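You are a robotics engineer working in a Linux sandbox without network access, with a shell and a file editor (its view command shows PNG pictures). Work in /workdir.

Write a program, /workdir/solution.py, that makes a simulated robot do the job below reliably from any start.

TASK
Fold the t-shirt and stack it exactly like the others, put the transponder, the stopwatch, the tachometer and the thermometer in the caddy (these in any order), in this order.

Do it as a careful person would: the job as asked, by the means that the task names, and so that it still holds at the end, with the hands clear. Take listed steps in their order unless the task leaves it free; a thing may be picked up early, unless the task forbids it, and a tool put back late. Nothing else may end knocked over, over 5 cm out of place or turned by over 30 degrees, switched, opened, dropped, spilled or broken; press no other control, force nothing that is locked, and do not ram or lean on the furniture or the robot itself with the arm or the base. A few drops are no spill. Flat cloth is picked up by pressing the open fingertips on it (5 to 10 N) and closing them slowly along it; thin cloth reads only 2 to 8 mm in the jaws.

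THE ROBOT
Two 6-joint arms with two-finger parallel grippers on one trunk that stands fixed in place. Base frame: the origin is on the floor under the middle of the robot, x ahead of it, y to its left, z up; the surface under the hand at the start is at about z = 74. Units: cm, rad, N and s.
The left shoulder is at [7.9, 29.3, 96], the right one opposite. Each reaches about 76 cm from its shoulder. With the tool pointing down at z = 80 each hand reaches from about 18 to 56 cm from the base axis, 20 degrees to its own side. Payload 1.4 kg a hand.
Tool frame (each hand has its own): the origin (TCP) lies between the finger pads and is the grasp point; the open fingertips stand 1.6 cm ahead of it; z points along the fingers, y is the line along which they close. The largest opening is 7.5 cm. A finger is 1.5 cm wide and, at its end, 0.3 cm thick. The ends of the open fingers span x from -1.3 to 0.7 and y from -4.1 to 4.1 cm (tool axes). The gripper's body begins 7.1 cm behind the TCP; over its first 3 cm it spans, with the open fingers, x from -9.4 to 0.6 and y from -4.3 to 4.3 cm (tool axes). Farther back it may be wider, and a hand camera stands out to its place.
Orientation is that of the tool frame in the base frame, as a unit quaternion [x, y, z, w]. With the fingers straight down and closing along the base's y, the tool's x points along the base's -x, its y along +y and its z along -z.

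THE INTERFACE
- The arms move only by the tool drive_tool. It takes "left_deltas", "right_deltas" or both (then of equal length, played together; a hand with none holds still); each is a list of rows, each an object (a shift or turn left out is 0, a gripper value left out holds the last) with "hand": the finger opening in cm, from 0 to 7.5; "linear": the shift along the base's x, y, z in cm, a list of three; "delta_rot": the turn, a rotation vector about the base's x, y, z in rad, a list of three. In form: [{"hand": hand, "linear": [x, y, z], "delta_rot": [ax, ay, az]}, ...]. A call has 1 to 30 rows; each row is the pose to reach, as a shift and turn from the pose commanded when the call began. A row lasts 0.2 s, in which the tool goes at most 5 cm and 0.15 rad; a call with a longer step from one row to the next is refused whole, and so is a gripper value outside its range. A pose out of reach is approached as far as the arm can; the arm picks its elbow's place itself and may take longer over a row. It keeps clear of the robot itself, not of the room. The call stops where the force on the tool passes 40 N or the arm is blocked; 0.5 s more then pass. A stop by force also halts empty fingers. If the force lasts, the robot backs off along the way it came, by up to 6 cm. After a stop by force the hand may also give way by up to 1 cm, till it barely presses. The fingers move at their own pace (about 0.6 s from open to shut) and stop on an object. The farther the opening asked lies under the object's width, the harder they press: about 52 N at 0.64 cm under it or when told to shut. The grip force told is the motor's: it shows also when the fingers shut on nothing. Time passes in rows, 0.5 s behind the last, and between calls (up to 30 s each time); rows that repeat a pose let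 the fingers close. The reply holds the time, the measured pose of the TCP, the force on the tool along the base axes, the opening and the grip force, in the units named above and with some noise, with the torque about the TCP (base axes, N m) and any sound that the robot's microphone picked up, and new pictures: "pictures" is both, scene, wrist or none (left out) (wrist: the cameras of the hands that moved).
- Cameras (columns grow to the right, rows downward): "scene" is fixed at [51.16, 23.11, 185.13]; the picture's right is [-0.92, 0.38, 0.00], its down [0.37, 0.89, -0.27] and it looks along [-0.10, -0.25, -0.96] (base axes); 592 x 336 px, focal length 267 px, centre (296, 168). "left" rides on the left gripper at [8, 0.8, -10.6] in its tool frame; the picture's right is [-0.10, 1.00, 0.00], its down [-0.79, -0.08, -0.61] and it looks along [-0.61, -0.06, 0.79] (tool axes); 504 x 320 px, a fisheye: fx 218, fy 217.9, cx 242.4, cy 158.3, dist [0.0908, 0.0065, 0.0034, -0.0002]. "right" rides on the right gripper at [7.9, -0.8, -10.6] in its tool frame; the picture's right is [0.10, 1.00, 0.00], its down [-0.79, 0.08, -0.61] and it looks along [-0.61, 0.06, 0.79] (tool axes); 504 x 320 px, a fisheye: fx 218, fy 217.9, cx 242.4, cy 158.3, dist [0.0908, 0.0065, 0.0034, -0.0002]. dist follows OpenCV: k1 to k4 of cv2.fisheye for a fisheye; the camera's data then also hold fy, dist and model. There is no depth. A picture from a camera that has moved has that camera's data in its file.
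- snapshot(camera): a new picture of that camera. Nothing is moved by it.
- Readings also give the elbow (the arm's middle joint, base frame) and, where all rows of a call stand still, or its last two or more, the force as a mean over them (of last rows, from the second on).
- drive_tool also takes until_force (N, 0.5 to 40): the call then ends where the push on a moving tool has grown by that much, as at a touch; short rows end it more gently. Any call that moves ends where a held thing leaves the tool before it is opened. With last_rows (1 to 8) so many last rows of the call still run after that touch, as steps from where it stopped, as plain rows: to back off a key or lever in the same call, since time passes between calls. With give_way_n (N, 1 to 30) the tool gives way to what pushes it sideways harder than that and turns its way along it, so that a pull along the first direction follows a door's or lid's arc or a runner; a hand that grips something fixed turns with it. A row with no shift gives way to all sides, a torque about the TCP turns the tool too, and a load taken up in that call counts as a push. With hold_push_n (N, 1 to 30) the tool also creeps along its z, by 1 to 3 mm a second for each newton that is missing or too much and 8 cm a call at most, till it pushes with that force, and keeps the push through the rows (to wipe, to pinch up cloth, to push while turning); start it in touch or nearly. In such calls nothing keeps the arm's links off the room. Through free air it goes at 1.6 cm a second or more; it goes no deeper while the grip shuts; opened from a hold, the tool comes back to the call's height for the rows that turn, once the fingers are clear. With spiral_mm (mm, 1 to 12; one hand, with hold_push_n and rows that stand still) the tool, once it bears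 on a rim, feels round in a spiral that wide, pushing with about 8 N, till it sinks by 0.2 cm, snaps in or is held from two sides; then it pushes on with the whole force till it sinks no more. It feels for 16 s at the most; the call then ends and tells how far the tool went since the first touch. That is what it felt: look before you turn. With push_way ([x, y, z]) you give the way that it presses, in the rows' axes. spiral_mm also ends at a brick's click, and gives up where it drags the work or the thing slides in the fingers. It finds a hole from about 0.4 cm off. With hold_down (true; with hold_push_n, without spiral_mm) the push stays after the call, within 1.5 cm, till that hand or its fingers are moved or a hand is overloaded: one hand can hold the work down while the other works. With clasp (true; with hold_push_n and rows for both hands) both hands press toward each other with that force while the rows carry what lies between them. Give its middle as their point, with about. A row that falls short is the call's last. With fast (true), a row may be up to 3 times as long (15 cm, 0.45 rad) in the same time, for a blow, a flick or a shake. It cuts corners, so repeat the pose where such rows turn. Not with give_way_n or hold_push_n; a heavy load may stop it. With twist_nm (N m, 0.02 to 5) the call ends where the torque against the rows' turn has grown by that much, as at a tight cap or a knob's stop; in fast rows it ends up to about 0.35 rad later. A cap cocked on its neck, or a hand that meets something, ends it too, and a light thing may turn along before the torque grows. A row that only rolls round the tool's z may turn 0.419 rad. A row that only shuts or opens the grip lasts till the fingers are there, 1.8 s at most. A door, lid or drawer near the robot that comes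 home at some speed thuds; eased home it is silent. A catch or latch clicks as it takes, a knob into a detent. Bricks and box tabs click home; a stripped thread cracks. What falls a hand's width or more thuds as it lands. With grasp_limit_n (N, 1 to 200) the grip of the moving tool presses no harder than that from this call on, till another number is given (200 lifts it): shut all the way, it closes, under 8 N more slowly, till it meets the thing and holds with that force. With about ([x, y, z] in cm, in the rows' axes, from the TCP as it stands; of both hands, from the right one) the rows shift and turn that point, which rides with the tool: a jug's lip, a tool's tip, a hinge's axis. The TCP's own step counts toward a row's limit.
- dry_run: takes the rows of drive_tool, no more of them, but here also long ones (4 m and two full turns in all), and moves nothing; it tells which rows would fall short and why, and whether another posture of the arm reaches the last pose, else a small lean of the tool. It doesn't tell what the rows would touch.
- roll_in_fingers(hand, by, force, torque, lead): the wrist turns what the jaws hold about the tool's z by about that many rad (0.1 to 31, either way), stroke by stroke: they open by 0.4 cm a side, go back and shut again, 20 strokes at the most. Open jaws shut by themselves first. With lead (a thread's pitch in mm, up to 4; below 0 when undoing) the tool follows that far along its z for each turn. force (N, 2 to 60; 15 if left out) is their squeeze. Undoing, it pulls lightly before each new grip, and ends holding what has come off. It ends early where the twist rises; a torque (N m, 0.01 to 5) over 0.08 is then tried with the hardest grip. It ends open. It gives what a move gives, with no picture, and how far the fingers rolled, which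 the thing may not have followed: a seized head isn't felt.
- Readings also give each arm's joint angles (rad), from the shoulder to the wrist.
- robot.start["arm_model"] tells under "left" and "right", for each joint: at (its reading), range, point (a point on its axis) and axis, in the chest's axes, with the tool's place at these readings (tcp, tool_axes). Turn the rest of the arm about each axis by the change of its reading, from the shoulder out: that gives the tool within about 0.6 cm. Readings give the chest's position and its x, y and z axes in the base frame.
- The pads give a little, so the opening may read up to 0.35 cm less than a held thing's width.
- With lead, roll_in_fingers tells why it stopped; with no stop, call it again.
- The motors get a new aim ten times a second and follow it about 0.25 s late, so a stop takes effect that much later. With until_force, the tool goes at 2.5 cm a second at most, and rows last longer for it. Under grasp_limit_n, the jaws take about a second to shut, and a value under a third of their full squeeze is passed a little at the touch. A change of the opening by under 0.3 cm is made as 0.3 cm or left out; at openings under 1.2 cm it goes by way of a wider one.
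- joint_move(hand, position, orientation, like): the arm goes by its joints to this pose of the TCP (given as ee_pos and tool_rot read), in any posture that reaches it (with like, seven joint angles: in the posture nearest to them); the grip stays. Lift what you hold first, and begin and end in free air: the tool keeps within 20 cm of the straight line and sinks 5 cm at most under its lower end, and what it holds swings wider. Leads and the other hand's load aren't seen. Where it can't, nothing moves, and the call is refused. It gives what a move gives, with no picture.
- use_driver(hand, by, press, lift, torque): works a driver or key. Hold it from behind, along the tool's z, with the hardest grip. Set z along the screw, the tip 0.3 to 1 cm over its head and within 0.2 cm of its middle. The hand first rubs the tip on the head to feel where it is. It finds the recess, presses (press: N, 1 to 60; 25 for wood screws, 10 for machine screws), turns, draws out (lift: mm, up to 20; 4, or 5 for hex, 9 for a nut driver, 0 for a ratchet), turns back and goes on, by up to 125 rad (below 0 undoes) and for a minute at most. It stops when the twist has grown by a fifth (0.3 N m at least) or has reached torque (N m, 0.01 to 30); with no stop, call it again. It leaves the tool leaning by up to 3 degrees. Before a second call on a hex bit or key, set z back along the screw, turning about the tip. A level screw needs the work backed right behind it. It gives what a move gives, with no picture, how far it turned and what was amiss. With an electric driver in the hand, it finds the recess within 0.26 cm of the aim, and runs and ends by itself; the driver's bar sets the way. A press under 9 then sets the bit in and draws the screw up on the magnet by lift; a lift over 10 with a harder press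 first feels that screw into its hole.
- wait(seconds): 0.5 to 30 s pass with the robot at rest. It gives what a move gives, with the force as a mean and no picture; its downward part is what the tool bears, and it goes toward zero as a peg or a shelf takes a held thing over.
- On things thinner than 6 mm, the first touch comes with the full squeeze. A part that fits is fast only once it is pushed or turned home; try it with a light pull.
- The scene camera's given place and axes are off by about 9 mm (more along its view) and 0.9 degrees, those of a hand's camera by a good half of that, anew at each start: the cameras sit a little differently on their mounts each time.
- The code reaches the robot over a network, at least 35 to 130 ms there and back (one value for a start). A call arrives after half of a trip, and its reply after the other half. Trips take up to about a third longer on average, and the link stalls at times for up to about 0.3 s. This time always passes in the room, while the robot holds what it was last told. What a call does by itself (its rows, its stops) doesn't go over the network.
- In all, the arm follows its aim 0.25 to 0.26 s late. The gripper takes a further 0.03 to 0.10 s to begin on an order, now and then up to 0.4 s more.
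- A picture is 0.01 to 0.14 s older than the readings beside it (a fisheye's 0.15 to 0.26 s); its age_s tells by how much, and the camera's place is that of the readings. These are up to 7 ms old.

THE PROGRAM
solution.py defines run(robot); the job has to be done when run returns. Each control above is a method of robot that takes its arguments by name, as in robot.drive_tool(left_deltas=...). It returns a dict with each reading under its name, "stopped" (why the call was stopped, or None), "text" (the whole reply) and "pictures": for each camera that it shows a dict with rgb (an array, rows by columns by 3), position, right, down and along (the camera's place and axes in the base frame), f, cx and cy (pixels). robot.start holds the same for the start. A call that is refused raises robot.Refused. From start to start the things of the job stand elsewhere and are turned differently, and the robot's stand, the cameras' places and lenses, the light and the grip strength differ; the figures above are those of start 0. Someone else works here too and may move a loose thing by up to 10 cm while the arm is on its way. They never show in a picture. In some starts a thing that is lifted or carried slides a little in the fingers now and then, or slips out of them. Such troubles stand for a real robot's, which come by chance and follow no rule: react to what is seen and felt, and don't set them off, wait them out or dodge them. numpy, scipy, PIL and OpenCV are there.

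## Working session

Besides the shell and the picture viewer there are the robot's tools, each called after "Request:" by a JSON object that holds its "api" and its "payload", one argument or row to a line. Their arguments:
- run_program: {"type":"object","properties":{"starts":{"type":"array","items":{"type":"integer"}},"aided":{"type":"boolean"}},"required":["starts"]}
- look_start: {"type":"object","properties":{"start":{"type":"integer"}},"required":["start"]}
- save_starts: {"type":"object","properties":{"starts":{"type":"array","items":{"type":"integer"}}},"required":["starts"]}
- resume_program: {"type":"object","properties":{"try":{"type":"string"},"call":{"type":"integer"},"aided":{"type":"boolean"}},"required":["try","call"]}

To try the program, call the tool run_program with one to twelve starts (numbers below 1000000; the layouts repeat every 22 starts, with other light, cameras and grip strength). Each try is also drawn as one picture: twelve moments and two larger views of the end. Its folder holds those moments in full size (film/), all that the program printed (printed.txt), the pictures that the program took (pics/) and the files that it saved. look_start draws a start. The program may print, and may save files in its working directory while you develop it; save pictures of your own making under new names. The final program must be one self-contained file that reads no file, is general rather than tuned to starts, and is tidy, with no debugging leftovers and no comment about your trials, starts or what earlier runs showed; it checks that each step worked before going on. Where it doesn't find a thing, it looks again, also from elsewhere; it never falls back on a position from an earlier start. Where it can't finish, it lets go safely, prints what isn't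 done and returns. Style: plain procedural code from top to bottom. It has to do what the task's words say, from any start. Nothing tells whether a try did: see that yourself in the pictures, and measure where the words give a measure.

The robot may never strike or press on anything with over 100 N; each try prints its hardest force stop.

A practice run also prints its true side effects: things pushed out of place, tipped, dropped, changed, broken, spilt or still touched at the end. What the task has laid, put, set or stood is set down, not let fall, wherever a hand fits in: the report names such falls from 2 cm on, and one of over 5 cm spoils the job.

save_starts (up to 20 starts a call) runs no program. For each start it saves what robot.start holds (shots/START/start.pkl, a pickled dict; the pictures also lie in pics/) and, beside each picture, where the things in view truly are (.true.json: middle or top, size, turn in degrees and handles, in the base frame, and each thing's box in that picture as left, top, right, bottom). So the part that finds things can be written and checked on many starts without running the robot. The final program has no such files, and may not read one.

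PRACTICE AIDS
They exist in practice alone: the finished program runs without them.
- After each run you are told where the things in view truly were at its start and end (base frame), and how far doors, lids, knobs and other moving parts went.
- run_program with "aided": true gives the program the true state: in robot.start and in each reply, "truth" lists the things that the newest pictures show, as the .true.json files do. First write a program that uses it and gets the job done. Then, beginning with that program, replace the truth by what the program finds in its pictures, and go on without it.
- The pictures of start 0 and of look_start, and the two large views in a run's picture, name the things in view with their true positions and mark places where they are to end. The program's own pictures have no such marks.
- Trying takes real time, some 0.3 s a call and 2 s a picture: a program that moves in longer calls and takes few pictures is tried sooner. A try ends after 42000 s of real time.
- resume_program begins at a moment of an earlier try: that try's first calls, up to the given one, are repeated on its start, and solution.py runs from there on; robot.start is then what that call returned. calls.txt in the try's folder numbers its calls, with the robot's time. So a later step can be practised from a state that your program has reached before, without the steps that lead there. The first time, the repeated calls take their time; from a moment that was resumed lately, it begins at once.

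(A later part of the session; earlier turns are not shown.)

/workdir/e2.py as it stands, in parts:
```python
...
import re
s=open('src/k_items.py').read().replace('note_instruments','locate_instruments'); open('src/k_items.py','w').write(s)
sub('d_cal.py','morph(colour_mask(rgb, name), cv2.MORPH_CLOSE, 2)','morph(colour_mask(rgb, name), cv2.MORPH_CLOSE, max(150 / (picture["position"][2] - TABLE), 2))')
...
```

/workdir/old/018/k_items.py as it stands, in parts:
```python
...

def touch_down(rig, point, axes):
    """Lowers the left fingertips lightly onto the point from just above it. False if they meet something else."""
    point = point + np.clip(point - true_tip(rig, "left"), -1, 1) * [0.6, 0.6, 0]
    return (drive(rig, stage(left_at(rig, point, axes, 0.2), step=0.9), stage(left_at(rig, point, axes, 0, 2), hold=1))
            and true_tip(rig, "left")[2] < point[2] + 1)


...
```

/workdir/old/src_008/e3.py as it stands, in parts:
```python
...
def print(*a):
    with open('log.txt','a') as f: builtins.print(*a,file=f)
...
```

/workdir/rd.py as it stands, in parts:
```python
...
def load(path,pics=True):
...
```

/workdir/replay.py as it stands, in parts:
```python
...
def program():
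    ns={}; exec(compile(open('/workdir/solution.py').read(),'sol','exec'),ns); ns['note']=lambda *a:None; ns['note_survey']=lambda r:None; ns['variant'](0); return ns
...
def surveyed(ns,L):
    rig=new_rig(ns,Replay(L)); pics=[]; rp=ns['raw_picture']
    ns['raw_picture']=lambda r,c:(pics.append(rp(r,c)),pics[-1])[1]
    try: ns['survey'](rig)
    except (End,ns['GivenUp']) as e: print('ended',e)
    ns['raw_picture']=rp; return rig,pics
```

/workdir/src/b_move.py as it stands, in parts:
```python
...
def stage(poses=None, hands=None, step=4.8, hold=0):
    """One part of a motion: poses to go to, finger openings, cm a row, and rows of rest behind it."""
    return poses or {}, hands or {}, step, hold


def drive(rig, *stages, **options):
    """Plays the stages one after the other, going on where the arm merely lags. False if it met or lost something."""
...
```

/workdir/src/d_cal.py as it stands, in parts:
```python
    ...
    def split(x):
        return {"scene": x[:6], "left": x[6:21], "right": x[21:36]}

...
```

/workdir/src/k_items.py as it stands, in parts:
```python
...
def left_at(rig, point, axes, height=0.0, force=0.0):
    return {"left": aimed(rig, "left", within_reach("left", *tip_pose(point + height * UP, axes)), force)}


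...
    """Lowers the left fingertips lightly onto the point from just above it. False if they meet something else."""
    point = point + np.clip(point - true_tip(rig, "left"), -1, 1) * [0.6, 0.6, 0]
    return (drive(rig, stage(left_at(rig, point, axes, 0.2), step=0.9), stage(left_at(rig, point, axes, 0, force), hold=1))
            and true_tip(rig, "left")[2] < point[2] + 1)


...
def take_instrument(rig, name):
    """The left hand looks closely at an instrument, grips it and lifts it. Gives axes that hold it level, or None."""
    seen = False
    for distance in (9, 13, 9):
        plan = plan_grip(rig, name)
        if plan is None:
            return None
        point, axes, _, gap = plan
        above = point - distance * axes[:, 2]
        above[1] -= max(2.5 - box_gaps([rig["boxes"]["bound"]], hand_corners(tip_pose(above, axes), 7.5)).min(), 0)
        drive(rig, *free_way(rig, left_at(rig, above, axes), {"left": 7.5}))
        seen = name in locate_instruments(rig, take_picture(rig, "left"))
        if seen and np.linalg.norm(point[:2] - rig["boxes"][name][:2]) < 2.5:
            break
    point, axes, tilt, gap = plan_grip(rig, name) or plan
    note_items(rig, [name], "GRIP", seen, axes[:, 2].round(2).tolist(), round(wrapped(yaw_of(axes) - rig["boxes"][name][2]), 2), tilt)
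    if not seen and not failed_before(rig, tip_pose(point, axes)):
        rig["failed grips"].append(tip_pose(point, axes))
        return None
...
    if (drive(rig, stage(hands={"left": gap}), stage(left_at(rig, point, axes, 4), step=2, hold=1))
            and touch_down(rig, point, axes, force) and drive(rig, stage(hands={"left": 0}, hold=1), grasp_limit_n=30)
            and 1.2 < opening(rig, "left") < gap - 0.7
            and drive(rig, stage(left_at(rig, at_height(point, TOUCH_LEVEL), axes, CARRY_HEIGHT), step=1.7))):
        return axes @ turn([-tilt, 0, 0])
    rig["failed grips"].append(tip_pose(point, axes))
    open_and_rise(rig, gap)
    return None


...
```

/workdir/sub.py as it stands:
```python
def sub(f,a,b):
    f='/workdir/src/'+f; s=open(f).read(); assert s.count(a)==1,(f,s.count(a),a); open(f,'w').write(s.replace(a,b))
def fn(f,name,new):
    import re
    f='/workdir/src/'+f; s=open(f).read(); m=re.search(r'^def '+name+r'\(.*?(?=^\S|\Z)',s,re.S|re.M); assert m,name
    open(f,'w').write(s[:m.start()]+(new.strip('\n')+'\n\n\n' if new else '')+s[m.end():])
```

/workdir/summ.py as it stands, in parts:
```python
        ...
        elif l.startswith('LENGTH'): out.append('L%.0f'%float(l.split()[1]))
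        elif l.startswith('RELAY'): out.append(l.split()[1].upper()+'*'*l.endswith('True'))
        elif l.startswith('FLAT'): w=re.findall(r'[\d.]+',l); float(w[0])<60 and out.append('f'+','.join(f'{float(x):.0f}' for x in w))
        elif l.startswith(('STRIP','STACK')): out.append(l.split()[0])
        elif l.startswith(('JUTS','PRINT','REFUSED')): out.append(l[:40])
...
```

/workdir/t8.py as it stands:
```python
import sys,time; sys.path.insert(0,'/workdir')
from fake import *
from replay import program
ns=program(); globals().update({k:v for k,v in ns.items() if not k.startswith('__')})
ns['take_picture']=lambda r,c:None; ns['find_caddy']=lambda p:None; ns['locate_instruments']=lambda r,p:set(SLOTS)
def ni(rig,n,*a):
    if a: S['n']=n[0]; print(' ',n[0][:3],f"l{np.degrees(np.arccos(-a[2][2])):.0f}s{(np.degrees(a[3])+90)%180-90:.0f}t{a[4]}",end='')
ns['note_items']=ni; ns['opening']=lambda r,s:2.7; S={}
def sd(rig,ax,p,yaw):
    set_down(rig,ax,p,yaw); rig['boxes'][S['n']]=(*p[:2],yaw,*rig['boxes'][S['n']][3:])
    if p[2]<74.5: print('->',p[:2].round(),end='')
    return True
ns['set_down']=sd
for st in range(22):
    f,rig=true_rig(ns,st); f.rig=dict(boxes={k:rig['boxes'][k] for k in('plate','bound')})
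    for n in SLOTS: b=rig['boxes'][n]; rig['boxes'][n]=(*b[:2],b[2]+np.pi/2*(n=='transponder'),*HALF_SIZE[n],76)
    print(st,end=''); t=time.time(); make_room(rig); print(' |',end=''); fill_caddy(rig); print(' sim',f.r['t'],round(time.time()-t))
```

```bash
cd /workdir && export OMP_NUM_THREADS=1 && python - <<'E'
from sub import *
sub('k_items.py','def touch_down(rig, point, axes):','def touch_down(rig, point, axes, force=2.0):')
sub('k_items.py','stage(left_at(rig, point, axes, 0, 2), hold=1))','stage(left_at(rig, point, axes, 0, force), hold=1))')
sub('k_items.py','''    if (drive(rig, stage(hands={"left": gap}), stage(left_at(rig, point, axes, 4), step=2, hold=1))
            and touch_down(rig, point, axes) and drive(''','''    force = 3.5 if any(np.linalg.norm(place - point) < 4 for place, _ in rig["failed grips"]) else 2
    if (drive(rig, stage(hands={"left": gap}), stage(left_at(rig, point, axes, 4), step=2, hold=1))
            and touch_down(rig, point, axes, force) and drive(''')
s=open('summ.py').read()
s=s.replace("out.append('Ro' if l.endswith('True') else 'R')","out.append(l.split()[1].upper()+'*'*l.endswith('True'))").replace("('PACKET','JUTS'","('JUTS'").replace("('FOLD','STACK')","('STRIP','STACK')")
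open('summ.py','w').write(s)
E
sh build.sh; (OPEN=1 python t6.py 1 4 5 > v/a.txt 2>&1 & python t8.py 21 3 > v/b.txt 2>&1; wait); cat v/a.txt v/b.txt | cut -c1-200; python - <<'E'
from replay import *
ns=program(); rig,p=surveyed(ns,load('runs/018_start21')); print(rig['boxes']['pile'],rig['fixes']['left'].round(2).tolist())
E
mkdir -p old/019 && cp src/* old/019/
```

```text
-- 1 middle -2.8 pile [ 28.9 -39.5   0. ]
   sim 102.8 cpu 6.5 -1.5 side(21) fold(17)
-- 4 middle -4.4 pile [ 30.1 -42.8   0. ]
   sim 172.2 cpu 12.5 -0.6 side(18) fold(17) -0.5 fold(17)
-- 5 middle 6.0 pile [ 37.8 -32.    0.1]
   sim 104.8 cpu 8.1 -0.9 top*(20) fold(20)
0  the l34s0t0-> [59. 34.]  tra l0s-90t0-> [46. 34.] |  tra l0s0t0  the l14s0t0  sto l0s0t0  tac l0s-10t0 sim 118.8 7
1  the l20s0t0-> [43. 39.]  tra l0s0t0-> [56. 28.] |  tra l8s0t0  the l0s0t0  sto l0s-0t0  tac l0s0t0 sim 122.6 7
2  the l20s0t0-> [59. 32.]  tra l0s0t0-> [43. 32.] |  tra l0s0t0  the l14s0t0  sto l0s0t0  tac l0s0t0 sim 121.2 7
3  the l0s-10t0-> [43. 49.]  tra l0s0t0-> [44. 37.] |  tra l0s0t0  the l0s0t0  sto l14s0t0  tac l0s0t0 sim 129.4 7
4  tra l34s0t0-> [56. 32.]  the l0s0t0-> [50. 27.] |  tra l8s0t0  the l0s0t0  sto l8s0t0  tac l0s0t0 sim 120.6 7
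5  the l14s0t0-> [50. 41.]  tra l0s-0t0-> [48. 48.] |  tra l0s0t0  the l0s0t0  sto l20s-0t0  tac l41s-90t0-> [48. 49.]  tac l8s0t0 sim 144.4 8
6  the l0s0t0-> [43. 37.]  tra l0s-0t0-> [42. 44.] |  tra l0s0t0  the l0s0t0  sto l8s0t0  tac l20s0t0 sim 119.4 6
7  the l8s-0t0-> [60. 37.]  tra l0s0t0-> [42. 43.] |  tra l0s0t0  the l20s0t0  sto l8s0t0  tac l0s0t0 sim 121.6 7
8  the l8s0t-0.17-> [56. 30.]  tra l0s0t0-> [54. 37.] |  tra l8s0t0  the l8s0t0  sto l27s0t0-> [55. 39.]  tac l0s0t0  sto l8s0t0 sim 140.4 8
9  the l20s0t0-> [54. 42.] |  tra l0s-0t0  the l8s0t0  sto l0s-10t0  tac l41s0t0-> [44. 50.]  tac l14s0t0 sim 126.8 6
10  the l0s0t0-> [52. 45.]  tra l0s0t0-> [52. 54.] |  tra l14s0t0  the l8s0t0  sto l0s0t0  tac l42s17t-0.17-> [53. 46.]  tac l8s0t0 sim 140.8 7
11  tra l0s0t0-> [51. 28.]  the l20s0t0-> [55. 35.] |  tra l0s0t0  the l8s0t0  sto l41s0t0-> [55. 28.]  tac l14s10t0-> [43. 39.]  sto l8s0t0  tac l0s0t0 sim 158.8 9
12  the l8s0t0-> [54. 34.]  tra l0s-0t0-> [53. 40.]  tac l42s-17t0.17-> [62. 40.] |  tra l8s0t0  the l8s0t0  sto l0s0t0  tac l27s0t0-> [55. 38.]  tac l8s0t0 sim 155.4 9
13  the l0s0t0-> [50. 28.]  tra l0s0t0-> [42. 33.] |  tra l0s0t0  the l0s0t0  sto l8s0t0  tac l27s0t0-> [55. 28.]  tac l8s0t0 sim 137.4 7
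14  tra l14s0t0-> [45. 27.]  the l8s0t0.17-> [59. 27.] |  tra l0s0t0  the l14s0t0  sto l8s-21t-0.17  tac l0s0t0 sim 123.6 7
15  the l0s0t0-> [51. 32.]  tra l0s0t0-> [42. 32.] |  tra l0s0t0  the l0s0t0  sto l14s-10t0  tac l14s0t0 sim 118.6 7
16  the l0s0t0-> [52. 40.]  tra l0s0t0-> [43. 38.]  sto l27s0t0-> [53. 49.] |  tra l0s0t0  the l8s0t0  sto l14s0t0  tac l0s10t0 sim 142.8 7
17  the l14s0t0-> [62. 39.]  tra l0s0t0-> [46. 29.] |  tra l0s0t0  the l27s0t0-> [62. 39.]  sto l0s0t0  tac l8s0t0  the l27s0t0-> [55. 38.]  the l8s0t0 sim 155.8 6
18  the l27s-10t0-> [53. 41.]  tra l0s0t0-> [44. 39.] |  tra l0s0t0  the l8s0t0  sto l20s-10t0  tac l27s-10t0-> [55. 39.]  tac l8s0t0 sim 139.6 6
19  the l14s0t0-> [56. 37.]  tra l0s0t0-> [48. 50.] |  tra l8s0t0  the l14s0t0  sto l0s0t0  tac l14s0t0 sim 123.6 6
20  the l0s0t0-> [54. 27.]  tra l0s0t0-> [42. 27.] |  tra l0s0t0  the l8s0t0  sto l41s41t0-> [55. 38.]  tac l0s0t0  sto l8s0t0 sim 138.8 7
21  the l34s-10t0-> [59. 28.]  tra l0s0t0-> [44. 28.] |  tra l0s0t0  the l14s0t0  sto l34s21t0-> [57. 39.]  tac l0s0t0  sto l14s0t0 sim 141.6 8
(30.332921030880147, -39.87606274758125, 0.027578118024694363, 11.4, 10.3, 78.1) [0.0, 0.0, -0.0, -0.1, 0.02, -0.03, 0.05, 0.23, 0.08, -0.0, -0.0, -0.0, -2.62, -0.03, 0.32]
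```

Request:
{"api": "run_program", "payload": {
  "starts": [21,22,23,24,25,26,27,28,29,30,31,32],
  "aided": true
}}

```text
start 21: the program ran to its end; ended at 684 s after 515 calls; force stops 0; side effects: none; picture: runs/019_start21/film.png
truly, at the start (base frame, cm): orange club t-shirt middle [43.9, -2.5, 77.5], its own corners (two of the hem, then the upper outer ends) [[35.8, -2.1, 74.2], [43.4, -0.2, 74.1], [45.6, -12.3, 74.1], [37.8, 4.8, 74.3]], the middle of its top edge [53.0, -7.8, 74.1], 17% lying open; transponder middle [48.0, 25.8, 74.8], turned -82.0 degrees; race caddy top [28.2, 31.7, 74.4], turned -90.0 degrees; stopwatch middle [56.1, 42.5, 74.8], turned 132.0 degrees; tachometer middle [50.1, 33.9, 74.9], turned 12.0 degrees; thermometer middle [68.3, 23.1, 74.9], turned 106.0 degrees; caddy middle [28.2, 31.7, 75.7], turned -90.0 degrees; folded club t-shirt middle [30.7, -40.3, 77.1], turned -86.0 degrees
truly, at the end (base frame, cm): orange club t-shirt middle [49.1, 0.8, 74.8], its own corners (two of the hem, then the upper outer ends) [[46.7, -25.7, 74.2], [61.8, -21.7, 74.2], [58.6, 16.1, 74.5], [54.7, 12.4, 74.4]], the middle of its top edge [45.6, 21.1, 74.2], 56% lying open; transponder middle [31.8, 29.2, 75.2], turned 88.0 degrees; race caddy top [28.2, 31.7, 74.4], turned -90.0 degrees; stopwatch middle [25.2, 28.3, 75.2], turned 177.0 degrees; tachometer middle [25.0, 34.3, 75.3], turned -1.0 degrees; thermometer middle [68.3, 23.1, 74.9], turned 106.0 degrees; caddy middle [28.2, 31.7, 75.7], turned -90.0 degrees; folded club t-shirt middle [30.7, -40.3, 77.1], turned -86.0 degrees; folded club t-shirt middle [30.8, -40.9, 75.0], turned -89.0 degrees
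truly, parts that move: bit case lid turns from 0 (shut) to 180 (open) degrees: 180 at the start, 180 to 180 on the way, 180 at the end
Not done: time
Not done: not in the caddy: thermometer

start 22: the program ran to its end; ended at 410 s after 303 calls; force stops 0; side effects: none; picture: runs/019_start22/film.png
truly, at the start (base frame, cm): orange club t-shirt middle [44.0, 0.3, 77.7], its own corners (two of the hem, then the upper outer ends) [[45.2, -6.5, 74.2], [42.2, -2.1, 74.2], [43.0, 11.3, 74.1], [50.3, -1.1, 74.5]], the middle of its top edge [44.7, 3.7, 79.8], 16% lying open; transponder middle [40.1, 29.0, 74.8], turned -88.0 degrees; race caddy top [28.2, 36.7, 74.4], turned -90.0 degrees; stopwatch middle [51.9, 40.1, 74.8], turned 148.0 degrees; tachometer middle [40.3, 39.9, 74.9], turned 169.0 degrees; thermometer middle [63.9, 26.0, 74.9], turned -144.0 degrees; caddy middle [28.2, 36.7, 75.7], turned -90.0 degrees; folded club t-shirt middle [30.4, -32.9, 77.1], turned -83.0 degrees; folded club t-shirt middle [30.7, -33.3, 75.0], turned -85.0 degrees
truly, at the end (base frame, cm): orange club t-shirt middle [48.6, 6.7, 74.6], its own corners (two of the hem, then the upper outer ends) [[41.1, -17.8, 74.4], [67.0, -13.6, 74.2], [68.3, 19.9, 74.7], [36.4, 12.7, 76.6]], the middle of its top edge [41.4, 25.9, 74.2], 83% lying open; transponder middle [31.5, 32.7, 75.2], turned 90.0 degrees; race caddy top [28.2, 36.7, 74.4], turned -90.0 degrees; stopwatch middle [25.2, 33.0, 75.2], turned -177.0 degrees; tachometer middle [25.0, 39.6, 75.3], turned -179.0 degrees; thermometer middle [30.9, 40.2, 75.3], turned 1.0 degrees; folded club t-shirt middle [30.4, -33.0, 77.1], turned -83.0 degrees; folded club t-shirt middle [30.7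, -33.3, 75.0], turned -85.0 degrees; caddy middle [28.2, 36.7, 75.7], turned -90.0 degrees
Not done: time

start 23: the program ran to its end; ended at 488 s after 354 calls; force stops 0; side effects: none; picture: runs/019_start23/film.png
truly, at the start (base frame, cm): orange club t-shirt middle [42.1, -4.5, 77.5], its own corners (two of the hem, then the upper outer ends) [[50.2, -5.0, 74.2], [42.6, -6.8, 74.1], [40.4, 5.3, 74.1], [48.2, -11.8, 74.3]], the middle of its top edge [33.0, 0.8, 74.1], 17% lying open; transponder middle [51.3, 25.2, 74.8], turned -5.0 degrees; race caddy top [28.2, 31.7, 74.4], turned -90.0 degrees; stopwatch middle [44.9, 30.3, 74.8], turned 82.0 degrees; tachometer middle [53.6, 36.7, 74.9], turned -153.0 degrees; thermometer middle [60.6, 24.1, 74.9], turned 121.0 degrees; caddy middle [28.2, 31.7, 75.7], turned -90.0 degrees; folded club t-shirt middle [28.9, -39.5, 77.1], turned -89.0 degrees; folded club t-shirt middle [28.7, -40.3, 75.0], turned -92.0 degrees
truly, at the end (base frame, cm): orange club t-shirt middle [46.4, -3.8, 74.4], its own corners (two of the hem, then the upper outer ends) [[24.3, 15.9, 74.8], [54.4, 23.4, 75.1], [73.6, -7.5, 75.1], [24.8, -19.5, 74.6]], the middle of its top edge [52.3, -24.7, 74.2], 94% lying open; transponder middle [31.3, 29.1, 75.2], turned 87.0 degrees; race caddy top [28.0, 32.6, 74.4], turned -90.0 degrees; stopwatch middle [25.3, 29.5, 75.2], turned 173.0 degrees; tachometer middle [25.0, 36.8, 75.3], turned -1.0 degrees; thermometer middle [31.3, 35.0, 75.3], turned 178.0 degrees; caddy middle [28.0, 32.6, 75.7], turned -90.0 degrees; folded club t-shirt middle [28.9, -39.5, 77.1], turned -89.0 degrees; folded club t-shirt middle [28.7, -40.3, 75.0], turned -92.0 degrees
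truly, parts that move: bit case lid turns from 0 (shut) to 180 (open) degrees: 180 at the start, 180 to 180 on the way, 180 at the end
Not done: time

start 24: the program ran to its end; ended at 437 s after 300 calls; force stops 0; side effects: none; picture: runs/019_start24/film.png
truly, at the start (base frame, cm): orange club t-shirt middle [43.9, 2.5, 77.5], its own corners (two of the hem, then the upper outer ends) [[35.8, 2.9, 74.2], [43.4, 4.8, 74.1], [45.6, -7.3, 74.1], [37.8, 9.8, 74.3]], the middle of its top edge [53.0, -2.8, 74.1], 17% lying open; transponder middle [43.2, 30.4, 74.8], turned -109.0 degrees; race caddy top [28.2, 36.7, 74.4], turned -90.0 degrees; stopwatch middle [44.0, 40.7, 74.8], turned -36.0 degrees; tachometer middle [52.8, 39.0, 74.9], turned -1.0 degrees; thermometer middle [61.3, 30.1, 74.9], turned 45.0 degrees; caddy middle [28.2, 36.7, 75.7], turned -90.0 degrees; folded club t-shirt middle [29.7, -37.7, 77.1], turned -92.0 degrees; folded club t-shirt middle [29.4, -38.7, 75.0], turned -94.0 degrees
truly, at the end (base frame, cm): orange club t-shirt middle [43.9, 4.0, 74.8], its own corners (two of the hem, then the upper outer ends) [[30.1, -20.2, 74.3], [53.1, -18.1, 74.2], [66.4, 11.2, 74.7], [32.4, 16.6, 76.3]], the middle of its top edge [42.7, 24.9, 74.2], 78% lying open; transponder middle [30.7, 33.2, 75.2], turned -92.0 degrees; race caddy top [28.2, 36.7, 74.4], turned -90.0 degrees; stopwatch middle [24.8, 33.2, 75.2], turned -1.0 degrees; tachometer middle [24.1, 39.7, 75.3], turned -2.0 degrees; thermometer middle [30.7, 39.8, 75.3], turned 177.0 degrees; folded club t-shirt middle [29.7, -37.7, 77.1], turned -92.0 degrees; caddy middle [28.2, 36.7, 75.7], turned -90.0 degrees; folded club t-shirt middle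 [29.4, -38.7, 75.0], turned -94.0 degrees
truly, parts that move: bit case lid turns from 0 (shut) to 180 (open) degrees: 180 at the start, 180 to 180 on the way, 180 at the end
Not done: time

start 25: the program ran to its end; ended at 455 s after 334 calls; force stops 0; side effects: none; picture: runs/019_start25/film.png
truly, at the start (base frame, cm): orange club t-shirt middle [44.0, 5.3, 77.7], its own corners (two of the hem, then the upper outer ends) [[45.2, -1.5, 74.2], [42.2, 2.9, 74.2], [43.0, 16.3, 74.1], [50.3, 3.9, 74.5]], the middle of its top edge [44.7, 8.7, 79.8], 16% lying open; transponder middle [44.0, 33.5, 74.8], turned -105.0 degrees; race caddy top [28.2, 41.7, 74.4], turned -90.0 degrees; stopwatch middle [55.4, 50.1, 74.8], turned -87.0 degrees; tachometer middle [51.2, 43.2, 74.9], turned 72.0 degrees; thermometer middle [59.4, 32.2, 74.9], turned -13.0 degrees; caddy middle [28.2, 41.7, 75.7], turned -90.0 degrees; folded club t-shirt middle [30.1, -32.8, 77.1], turned -89.0 degrees; folded club t-shirt middle [29.9, -33.6, 75.0], turned -91.0 degrees
truly, at the end (base frame, cm): orange club t-shirt middle [35.5, 12.7, 75.6], its own corners (two of the hem, then the upper outer ends) [[18.4, 9.7, 76.4], [34.2, 17.5, 78.4], [52.0, -3.4, 75.0], [37.4, 23.1, 74.1]], the middle of its top edge [44.9, 3.4, 75.0], 36% lying open; transponder middle [31.7, 37.5, 75.2], turned -95.0 degrees; race caddy top [28.2, 41.7, 74.4], turned -90.0 degrees; stopwatch middle [25.4, 38.8, 75.2], turned 2.0 degrees; tachometer middle [24.9, 45.3, 75.3], turned 179.0 degrees; thermometer middle [31.2, 44.2, 75.3], turned 179.0 degrees; folded club t-shirt middle [29.9, -33.0, 77.1], turned -89.0 degrees; folded club t-shirt middle [29.8, -33.7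, 75.0], turned -91.0 degrees; caddy middle [28.2, 41.7, 75.7], turned -90.0 degrees
truly, parts that move: bit case lid turns from 0 (shut) to 180 (open) degrees: 180 at the start, 180 to 180 on the way, 180 at the end
Not done: time

start 26: the program ran to its end; ended at 450 s after 344 calls; force stops 0; side effects: none; picture: runs/019_start26/film.png
truly, at the start (base frame, cm): orange club t-shirt middle [44.0, -4.7, 77.7], its own corners (two of the hem, then the upper outer ends) [[45.2, -11.5, 74.2], [42.2, -7.1, 74.2], [43.0, 6.3, 74.1], [50.3, -6.1, 74.5]], the middle of its top edge [44.7, -1.3, 79.8], 16% lying open; transponder middle [64.3, 21.9, 74.8], turned -147.0 degrees; race caddy top [28.2, 31.7, 74.4], turned -90.0 degrees; stopwatch middle [55.1, 39.6, 74.8], turned -80.0 degrees; tachometer middle [42.2, 31.2, 74.9], turned -6.0 degrees; thermometer middle [48.8, 25.7, 74.9], turned -32.0 degrees; caddy middle [28.2, 31.7, 75.7], turned -90.0 degrees; folded club t-shirt middle [30.1, -42.8, 77.1], turned -89.0 degrees
truly, at the end (base frame, cm): orange club t-shirt middle [47.5, -1.5, 74.8], its own corners (two of the hem, then the upper outer ends) [[42.4, -19.4, 75.7], [67.2, -16.2, 75.0], [68.9, 15.7, 74.1], [20.5, 1.6, 75.9]], the middle of its top edge [46.2, -0.3, 74.2], 68% lying open; transponder middle [32.0, 28.1, 75.2], turned -92.0 degrees; race caddy top [28.4, 31.7, 74.4], turned -90.0 degrees; stopwatch middle [26.1, 28.1, 75.2], turned -3.0 degrees; tachometer middle [25.4, 34.8, 75.3], turned -2.0 degrees; thermometer middle [31.7, 34.4, 75.3], turned -2.0 degrees; caddy middle [28.4, 31.7, 75.7], turned -90.0 degrees; folded club t-shirt middle [30.1, -42.8, 77.1], turned -89.0 degrees; folded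 club t-shirt middle [29.9, -43.6, 75.0], turned -91.0 degrees
truly, parts that move: bit case lid turns from 0 (shut) to 180 (open) degrees: 180 at the start, 180 to 180 on the way, 180 at the end
Not done: time

start 27: the program ran to its end; ended at 478 s after 337 calls; force stops 0; side effects: none; picture: runs/019_start27/film.png
truly, at the start (base frame, cm): orange club t-shirt middle [47.0, 7.7, 77.7], its own corners (two of the hem, then the upper outer ends) [[45.8, 14.5, 74.2], [48.8, 10.0, 74.2], [48.0, -3.3, 74.1], [40.7, 9.1, 74.5]], the middle of its top edge [46.3, 4.3, 79.8], 17% lying open; transponder middle [46.2, 33.2, 74.8], turned -71.0 degrees; race caddy top [33.2, 41.7, 74.4], turned -90.0 degrees; stopwatch middle [59.9, 41.8, 74.8], turned 97.0 degrees; tachometer middle [47.4, 55.3, 74.9], turned 98.0 degrees; thermometer middle [57.7, 32.3, 74.9], turned -62.0 degrees; caddy middle [33.2, 41.7, 75.7], turned -90.0 degrees; folded club t-shirt middle [37.8, -32.0, 77.1], turned -87.0 degrees; folded club t-shirt middle [37.7, -32.6, 75.0], turned -90.0 degrees
truly, at the end (base frame, cm): orange club t-shirt middle [38.9, 9.4, 74.7], its own corners (two of the hem, then the upper outer ends) [[50.3, -14.1, 74.2], [35.2, -14.8, 74.7], [43.5, 21.4, 74.6], [54.1, 18.2, 74.4]], the middle of its top edge [34.1, 30.2, 74.2], 65% lying open; transponder middle [36.1, 37.9, 75.2], turned 89.0 degrees; race caddy top [32.9, 41.7, 74.4], turned -91.0 degrees; stopwatch middle [29.9, 38.1, 75.2], turned 179.0 degrees; tachometer middle [29.8, 44.6, 75.3], turned 179.0 degrees; thermometer middle [35.8, 44.5, 75.3], turned -1.0 degrees; folded club t-shirt middle [37.8, -32.0, 77.1], turned -87.0 degrees; folded club t-shirt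 middle [37.7, -32.6, 75.0], turned -90.0 degrees; caddy middle [32.9, 41.7, 75.7], turned -91.0 degrees
truly, parts that move: bit case lid turns from 0 (shut) to 180 (open) degrees: 180 at the start, 180 to 180 on the way, 180 at the end
Not done: time

start 28: the program ran to its end; ended at 537 s after 436 calls; force stops 0; side effects: none; picture: runs/019_start28/film.png
truly, at the start (base frame, cm): orange club t-shirt middle [44.0, 0.3, 77.7], its own corners (two of the hem, then the upper outer ends) [[45.2, -6.5, 74.2], [42.2, -2.1, 74.2], [43.0, 11.3, 74.1], [50.3, -1.1, 74.5]], the middle of its top edge [44.7, 3.7, 79.8], 16% lying open; transponder middle [43.4, 28.9, 74.8], turned 20.0 degrees; race caddy top [28.2, 36.7, 74.4], turned -90.0 degrees; stopwatch middle [53.9, 34.3, 74.8], turned 107.0 degrees; tachometer middle [62.2, 32.8, 74.9], turned -78.0 degrees; thermometer middle [51.7, 26.2, 74.9], turned 130.0 degrees; caddy middle [28.2, 36.7, 75.7], turned -90.0 degrees; folded club t-shirt middle [32.0, -37.2, 77.1], turned -94.0 degrees; folded club t-shirt middle [31.7, -38.4, 75.0], turned -96.0 degrees
truly, at the end (base frame, cm): orange club t-shirt middle [45.3, 6.4, 74.7], its own corners (two of the hem, then the upper outer ends) [[33.2, -18.5, 74.4], [60.6, -15.9, 74.2], [65.2, 20.1, 74.1], [33.6, 12.5, 75.8]], the middle of its top edge [41.7, 26.9, 74.2], 82% lying open; transponder middle [31.6, 34.2, 75.2], turned 87.0 degrees; race caddy top [28.2, 37.1, 74.4], turned -92.0 degrees; stopwatch middle [24.8, 33.6, 75.2], turned -176.0 degrees; tachometer middle [25.3, 41.0, 75.3], turned 2.0 degrees; thermometer middle [31.2, 40.1, 75.3], turned 180.0 degrees; folded club t-shirt middle [32.0, -37.2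, 77.1], turned -94.0 degrees; folded club t-shirt middle [31.7, -38.4, 75.0], turned -96.0 degrees; caddy middle [28.2, 37.1, 75.7], turned -92.0 degrees
truly, parts that move: bit case lid turns from 0 (shut) to 180 (open) degrees: 180 at the start, 180 to 180 on the way, 180 at the end
Not done: time

start 29: the program ran to its end; ended at 460 s after 326 calls; force stops 0; side effects: none; picture: runs/019_start29/film.png
truly, at the start (base frame, cm): orange club t-shirt middle [44.0, 5.3, 77.7], its own corners (two of the hem, then the upper outer ends) [[45.2, -1.5, 74.2], [42.2, 2.9, 74.2], [43.0, 16.3, 74.1], [50.3, 3.9, 74.5]], the middle of its top edge [44.7, 8.7, 79.8], 16% lying open; transponder middle [41.6, 33.3, 74.8], turned -40.0 degrees; race caddy top [28.2, 41.7, 74.4], turned -90.0 degrees; stopwatch middle [50.6, 48.0, 74.8], turned 93.0 degrees; tachometer middle [49.8, 37.8, 74.9], turned -80.0 degrees; thermometer middle [53.9, 29.7, 74.9], turned 82.0 degrees; caddy middle [28.2, 41.7, 75.7], turned -90.0 degrees; folded club t-shirt middle [29.9, -32.2, 77.1], turned -88.0 degrees; folded club t-shirt middle [29.7, -33.0, 75.0], turned -91.0 degrees
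truly, at the end (base frame, cm): orange club t-shirt middle [39.9, 11.4, 74.6], its own corners (two of the hem, then the upper outer ends) [[38.2, -14.7, 74.2], [56.6, -11.4, 74.2], [59.2, 26.4, 74.7], [39.7, 21.7, 74.8]], the middle of its top edge [32.2, 32.0, 74.2], 72% lying open; transponder middle [30.9, 37.1, 75.2], turned 88.0 degrees; race caddy top [28.2, 41.5, 74.4], turned -91.0 degrees; stopwatch middle [23.9, 37.4, 75.2], turned -177.0 degrees; tachometer middle [24.1, 44.7, 75.3], turned 0.0 degrees; thermometer middle [30.3, 43.4, 75.3], turned 179.0 degrees; folded club t-shirt middle [29.9, -32.2, 77.1], turned -88.0 degrees; folded club t-shirt middle [29.7, -33.0, 75.0], turned -91.0 degrees; caddy middle [28.2, 41.5, 75.7], turned -91.0 degrees
truly, parts that move: bit case lid turns from 0 (shut) to 180 (open) degrees: 180 at the start, 180 to 180 on the way, 180 at the end
Not done: time

start 30: the program ran to its end; ended at 591 s after 439 calls; force stops 0; side effects: none; picture: runs/019_start30/film.png
truly, at the start (base frame, cm): orange club t-shirt middle [42.0, -2.3, 77.7], its own corners (two of the hem, then the upper outer ends) [[40.8, 4.5, 74.2], [43.8, 0.0, 74.2], [43.0, -13.3, 74.1], [35.7, -0.9, 74.5]], the middle of its top edge [41.3, -5.7, 79.8], 17% lying open; transponder middle [53.3, 21.9, 74.8], turned 101.0 degrees; race caddy top [28.2, 31.7, 74.4], turned -90.0 degrees; stopwatch middle [47.3, 41.0, 74.8], turned -34.0 degrees; tachometer middle [47.1, 32.0, 74.9], turned 1.0 degrees; thermometer middle [62.6, 22.6, 74.9], turned 158.0 degrees; caddy middle [28.2, 31.7, 75.7], turned -90.0 degrees; folded club t-shirt middle [29.0, -42.2, 77.1], turned -88.0 degrees; folded club t-shirt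 middle [28.8, -43.0, 75.0], turned -91.0 degrees
truly, at the end (base frame, cm): orange club t-shirt middle [45.6, -1.1, 74.8], its own corners (two of the hem, then the upper outer ends) [[37.4, -23.1, 76.7], [60.5, -23.9, 74.2], [65.3, 12.8, 74.5], [34.5, 10.9, 74.5]], the middle of its top edge [40.4, 19.6, 74.2], 77% lying open; transponder middle [31.0, 27.8, 75.2], turned -91.0 degrees; race caddy top [28.2, 31.9, 74.4], turned -90.0 degrees; stopwatch middle [24.7, 28.9, 75.2], turned -19.0 degrees; tachometer middle [26.8, 34.7, 75.3], turned 0.0 degrees; thermometer middle [70.6, 20.2, 74.9], turned 175.0 degrees; caddy middle [28.2, 31.9, 75.7], turned -90.0 degrees; folded club t-shirt middle [29.0, -42.2, 77.1], turned -88.0 degrees; folded club t-shirt middle [28.8, -43.0, 75.0], turned -91.0 degrees
truly, parts that move: bit case lid turns from 0 (shut) to 180 (open) degrees: 180 at the start, 180 to 180 on the way, 180 at the end
Not done: time
Not done: not in the caddy: thermometer

start 31: the program ran to its end; ended at 460 s after 324 calls; force stops 0; side effects: none; picture: runs/019_start31/film.png
truly, at the start (base frame, cm): orange club t-shirt middle [42.0, 7.7, 77.7], its own corners (two of the hem, then the upper outer ends) [[40.8, 14.5, 74.2], [43.8, 10.0, 74.2], [43.0, -3.3, 74.1], [35.7, 9.1, 74.5]], the middle of its top edge [41.3, 4.3, 79.8], 17% lying open; transponder middle [47.8, 36.0, 74.8], turned -71.0 degrees; race caddy top [28.2, 41.7, 74.4], turned -90.0 degrees; stopwatch middle [43.4, 45.5, 74.8], turned -99.0 degrees; tachometer middle [43.7, 53.5, 74.9], turned -145.0 degrees; thermometer middle [61.8, 34.0, 74.9], turned 114.0 degrees; caddy middle [28.2, 41.7, 75.7], turned -90.0 degrees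; folded club t-shirt middle [31.1, -33.0, 77.1], turned -91.0 degrees; folded club t-shirt middle [30.8, -33.9, 75.0], turned -93.0 degrees
truly, at the end (base frame, cm): orange club t-shirt middle [43.1, 5.5, 74.5], its own corners (two of the hem, then the upper outer ends) [[21.3, 23.7, 76.7], [47.0, 27.0, 74.2], [69.9, -0.8, 74.9], [27.1, -12.0, 76.9]], the middle of its top edge [48.4, -14.7, 74.2], 87% lying open; transponder middle [31.9, 38.2, 75.2], turned 91.0 degrees; race caddy top [28.2, 41.7, 74.4], turned -90.0 degrees; stopwatch middle [25.7, 39.3, 75.2], turned -15.0 degrees; tachometer middle [27.1, 45.6, 75.3], turned -178.0 degrees; thermometer middle [31.7, 43.7, 75.3], turned -179.0 degrees; folded club t-shirt middle [31.1, -33.0, 77.1], turned -91.0 degrees; folded club t-shirt middle [30.8, -33.9, 75.0], turned -93.0 degrees; caddy middle [28.2, 41.7, 75.7], turned -90.0 degrees
truly, parts that move: bit case lid turns from 0 (shut) to 180 (open) degrees: 180 at the start, 180 to 180 on the way, 180 at the end
Not done: time

start 32: the program ran to its end; ended at 604 s after 442 calls; force stops 0; side effects: none; picture: runs/019_start32/film.png
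truly, at the start (base frame, cm): orange club t-shirt middle [43.9, 12.5, 77.5], its own corners (two of the hem, then the upper outer ends) [[35.8, 13.0, 74.2], [43.4, 14.8, 74.1], [45.6, 2.7, 74.1], [37.8, 19.8, 74.3]], the middle of its top edge [53.0, 7.2, 74.1], 17% lying open; transponder middle [43.1, 40.7, 74.8], turned -5.0 degrees; race caddy top [28.2, 46.7, 74.4], turned -90.0 degrees; stopwatch middle [44.0, 50.7, 74.8], turned -44.0 degrees; tachometer middle [66.3, 47.5, 74.9], turned 44.0 degrees; thermometer middle [52.0, 36.0, 74.9], turned -164.0 degrees; folded club t-shirt middle [30.6, -21.0, 77.1], turned -87.0 degrees; folded club t-shirt middle [30.6, -21.6, 75.0], turned -89.0 degrees; caddy middle [28.2, 46.7, 75.7], turned -90.0 degrees; washing basket middle [64.0, -27.7, 78.2], turned 10.0 degrees; crumpled tissue middle [40.0, -63.4, 76.7]; crumpled tissue middle [47.4, -67.2, 77.2]; bit case lid middle [22.9, -66.0, 76.4], turned to 180.0 degrees (shut 0.0, open 180.0); cotton wool bag middle [63.6, -65.7, 78.4], turned -90.0 degrees
truly, at the end (base frame, cm): orange club t-shirt middle [36.3, 8.9, 75.4], its own corners (two of the hem, then the upper outer ends) [[47.1, 17.0, 74.2], [27.3, 28.6, 74.2], [48.2, 9.4, 75.0], [31.4, 18.0, 76.0]], the middle of its top edge [48.4, -0.2, 77.2], 36% lying open; transponder middle [32.0, 42.7, 75.2], turned 91.0 degrees; race caddy top [28.3, 46.7, 74.4], turned -90.0 degrees; stopwatch middle [25.5, 43.0, 75.2], turned 1.0 degrees; tachometer middle [25.0, 49.6, 75.3], turned -179.0 degrees; thermometer middle [31.3, 49.4, 75.3], turned 1.0 degrees; folded club t-shirt middle [30.4, -21.3, 77.1], turned -87.0 degrees; folded club t-shirt middle [30.6, -21.7, 75.0], turned -89.0 degrees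; caddy middle [28.3, 46.7, 75.7], turned -90.0 degrees
truly, parts that move: bit case lid turns from 0 (shut) to 180 (open) degrees: 180 at the start, 180 to 180 on the way, 180 at the end
Not done: time
```

```bash
cd /workdir && export OMP_NUM_THREADS=1 && python summ.py 019 21 22 23 24 25 26 27 28 29 30 31 32 | sed -E 's/STRIP [^|a]*/S /g' | cut -c1-700; (python view6.py 019 12 2.4 21: 22: 23: 24: 25: 26: & sleep 1; python view6.py 019 12 2.4 27: 28: 29: 30: 31: 32: ; wait); python view6.py 019 12 2.4 21: 22: 23: 24: 25: 26: 27: 28: 29: 30: 31: 32:
```

```text
21 : #79!look_at_shirt/withdraw: stopped in row 11 (left hand): the arm was blocked |#81 a5.9 A248 |#88 a2.4 A290 L53 |#101 a3.1 A740 GUESS |#108 a3.4 A1531U TOP |#115 a3.4 A1506U TOP #119!lay_anew/glide: left hand : row 15 (row 15: the arm is stretched; short by 1.1 cm and |#125 a1.6 A1443U SIDE #126!lay_anew/pinch: stopped in row 26 (right hand): the arm was blocked |#133 a0.1 A1548U FOLD |#143 S a6.2 A1285U FOLD #149!look_at_shirt/withdraw: stopped in row 9 (left hand): the arm was blocked |#151 a0.1 A1286U SIDE |#158 a0.2 A1496U FOLD |#165 a0.2 A1487U FOLD #166!lay_anew/pinch: stopped in row 18 (right hand): the arm was blocked #175!look_at_shirt/withdraw: stopped in row 9 (right hand): 
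22 : |#51 a3.4 A273 |#58 a3.3 A307 L44 L47 |#80 a5.8 A918U GUESS |#87 a6.2 A1030 L54 |#100 a5.4 A887 GUESS |#107 a6.0 A1553U SIDE |#114 a0.2 A1456U SIDE* |#121 a0.2 A1646 SIDE* t=None real=8458
23 : |#53 a6.0 A275 L48 |#66 a4.1 A1028 GUESS |#73 a2.9 A1175 TOP |#80 a1.4 A1237U SIDE |#87 a0.1 A1749U FOLD |#97 S a0.1 A820 SIDE* |#104 a0.1 A1506 SIDE* |#111 a0.1 A1654U FOLD |#121 S alse L50 |#154 a5.5 A874 GUESS t=None real=9693
24 : |#40 a5.8 A265 L42 L54 |#62 a4.0 A1102U TOP* |#69 a1.7 A1444 SIDE #70!lay_anew/pinch: the right forearm leant on something, up to 7 N #71!lay_anew/pinch: the left forearm leant on something, up to 6 N |#76 a0.1 A1451 SIDE* |#83 a6.2 A1402U SIDE* |#90 a1.6 A1355 SIDE |#97 a5.0 A1462 TOP* |#104 a3.4 A1159U GUESS |#111 a6.3 A1463 SIDE* t=None real=8408
25 : |#52 a5.7 A267 L40 L49 |#74 a5.9 A810 GUESS |#81 a6.0 A1410 SIDE* |#88 a0.2 A1352U FOLD |#98 S alse L48 |#131 a4.1 A649 L54 t=None real=8965
26 : |#54 a2.5 A265 L50 |#67 a1.5 A799 GUESS |#74 a6.0 A1559U FOLD |#84 S a0.2 A1004U SIDE* |#91 a0.4 A1326 SIDE* |#98 a0.3 A1568U FOLD |#108 S alse L38 L54 |#150 a1.5 A1108 SIDE* t=None real=9087
27 : |#53 a0.8 A278 L46 |#66 a1.5 A1204 SIDE* |#73 a0.1 A1299U SIDE* |#80 a0.1 A1398 SIDE* |#87 a6.2 A1518U SIDE |#94 a6.2 A1505U FOLD |#104 S a0.1 A957U SIDE* |#111 a0.0 A1236 SIDE* |#118 a0.1 A1498U FOLD |#128 S a0.1 A1010 SIDE* t=None real=8261
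28 : |#58 a3.4 A282 #59!pick_up_corner/pinch: stopped in row 19 (left hand): the arm was blocked |#66 a5.4 A263 L49 |#79 a5.7 A887 GUESS |#86 a0.3 A1330 SIDE* #92!look_at_shirt/withdraw: stopped in row 14 (left hand): the arm was blocked |#94 a0.3 A1331 SIDE* |#101 a0.3 A1326 SIDE* #107!look_at_shirt/withdraw: stopped in row 13 (left hand): the arm was blocked |#109 a0.3 A1306 SIDE* #110!lay_anew/pinch: stopped in row 17 (left hand): the arm was blocked #116!look_at_shirt/withdraw: stopped in row 10 (left hand): the arm was blocked |#118 a0.3 A1305 SIDE* #121!lay_anew/glide: stopped in row 30 (left hand): the arm was blocked |#125 a0.1 A1657 SIDE* #126!lay_anew/pinch: stopped in row 19 (left
29 : |#54 a5.7 A277 L38 L50 |#76 a5.6 A990U TOP* |#83 a1.6 A1353 SIDE |#90 a1.7 A1331 SIDE |#97 a0.1 A1454 SIDE* |#104 a0.2 A1586U FOLD |#114 S a0.1 A948U SIDE |#121 a0.2 A1246U FOLD |#131 S a0.1 A965U SIDE t=None real=8651
30 : #63!overview/withdraw: stopped in row 12 (left hand): the arm was blocked #75!look_at_shirt/withdraw: stopped in row 15 (left hand): the arm was blocked |#77 a0.2 A273 L48 |#90 a4.3 A1013 TOP* |#97 a1.5 A1344 SIDE |#104 a0.1 A1494 SIDE* |#111 a0.3 A1541U FOLD |#121 S a0.3 A1161U SIDE |#128 a0.0 A1397U FOLD |#138 S a0.2 A1059U SIDE |#145 a6.1 A1323U SIDE* |#154 a0.1 A1504 SIDE* t=None real=8348
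31 : |#39 a2.5 A283 L51 |#52 a4.1 A1042 TOP* |#59 a1.7 A1536 SIDE |#66 a0.1 A1456 SIDE* |#73 a0.1 A1589U FOLD |#83 S alse L54 |#116 a3.8 A930 GUESS t=None real=8267
32 : |#75 a0.1 A277 L53 |#88 a5.8 A1177U TOP |#96 a1.5 A1420U SIDE |#103 a0.2 A1537U SIDE* |#110 a0.2 A1526U SIDE* |#117 a0.2 A1524U SIDE* |#124 a0.2 A1522U SIDE |#131 a0.2 A1637U FOLD |#141 S alse L45 L54 |#183 a1.6 A902 GUESS t=None real=9925
```

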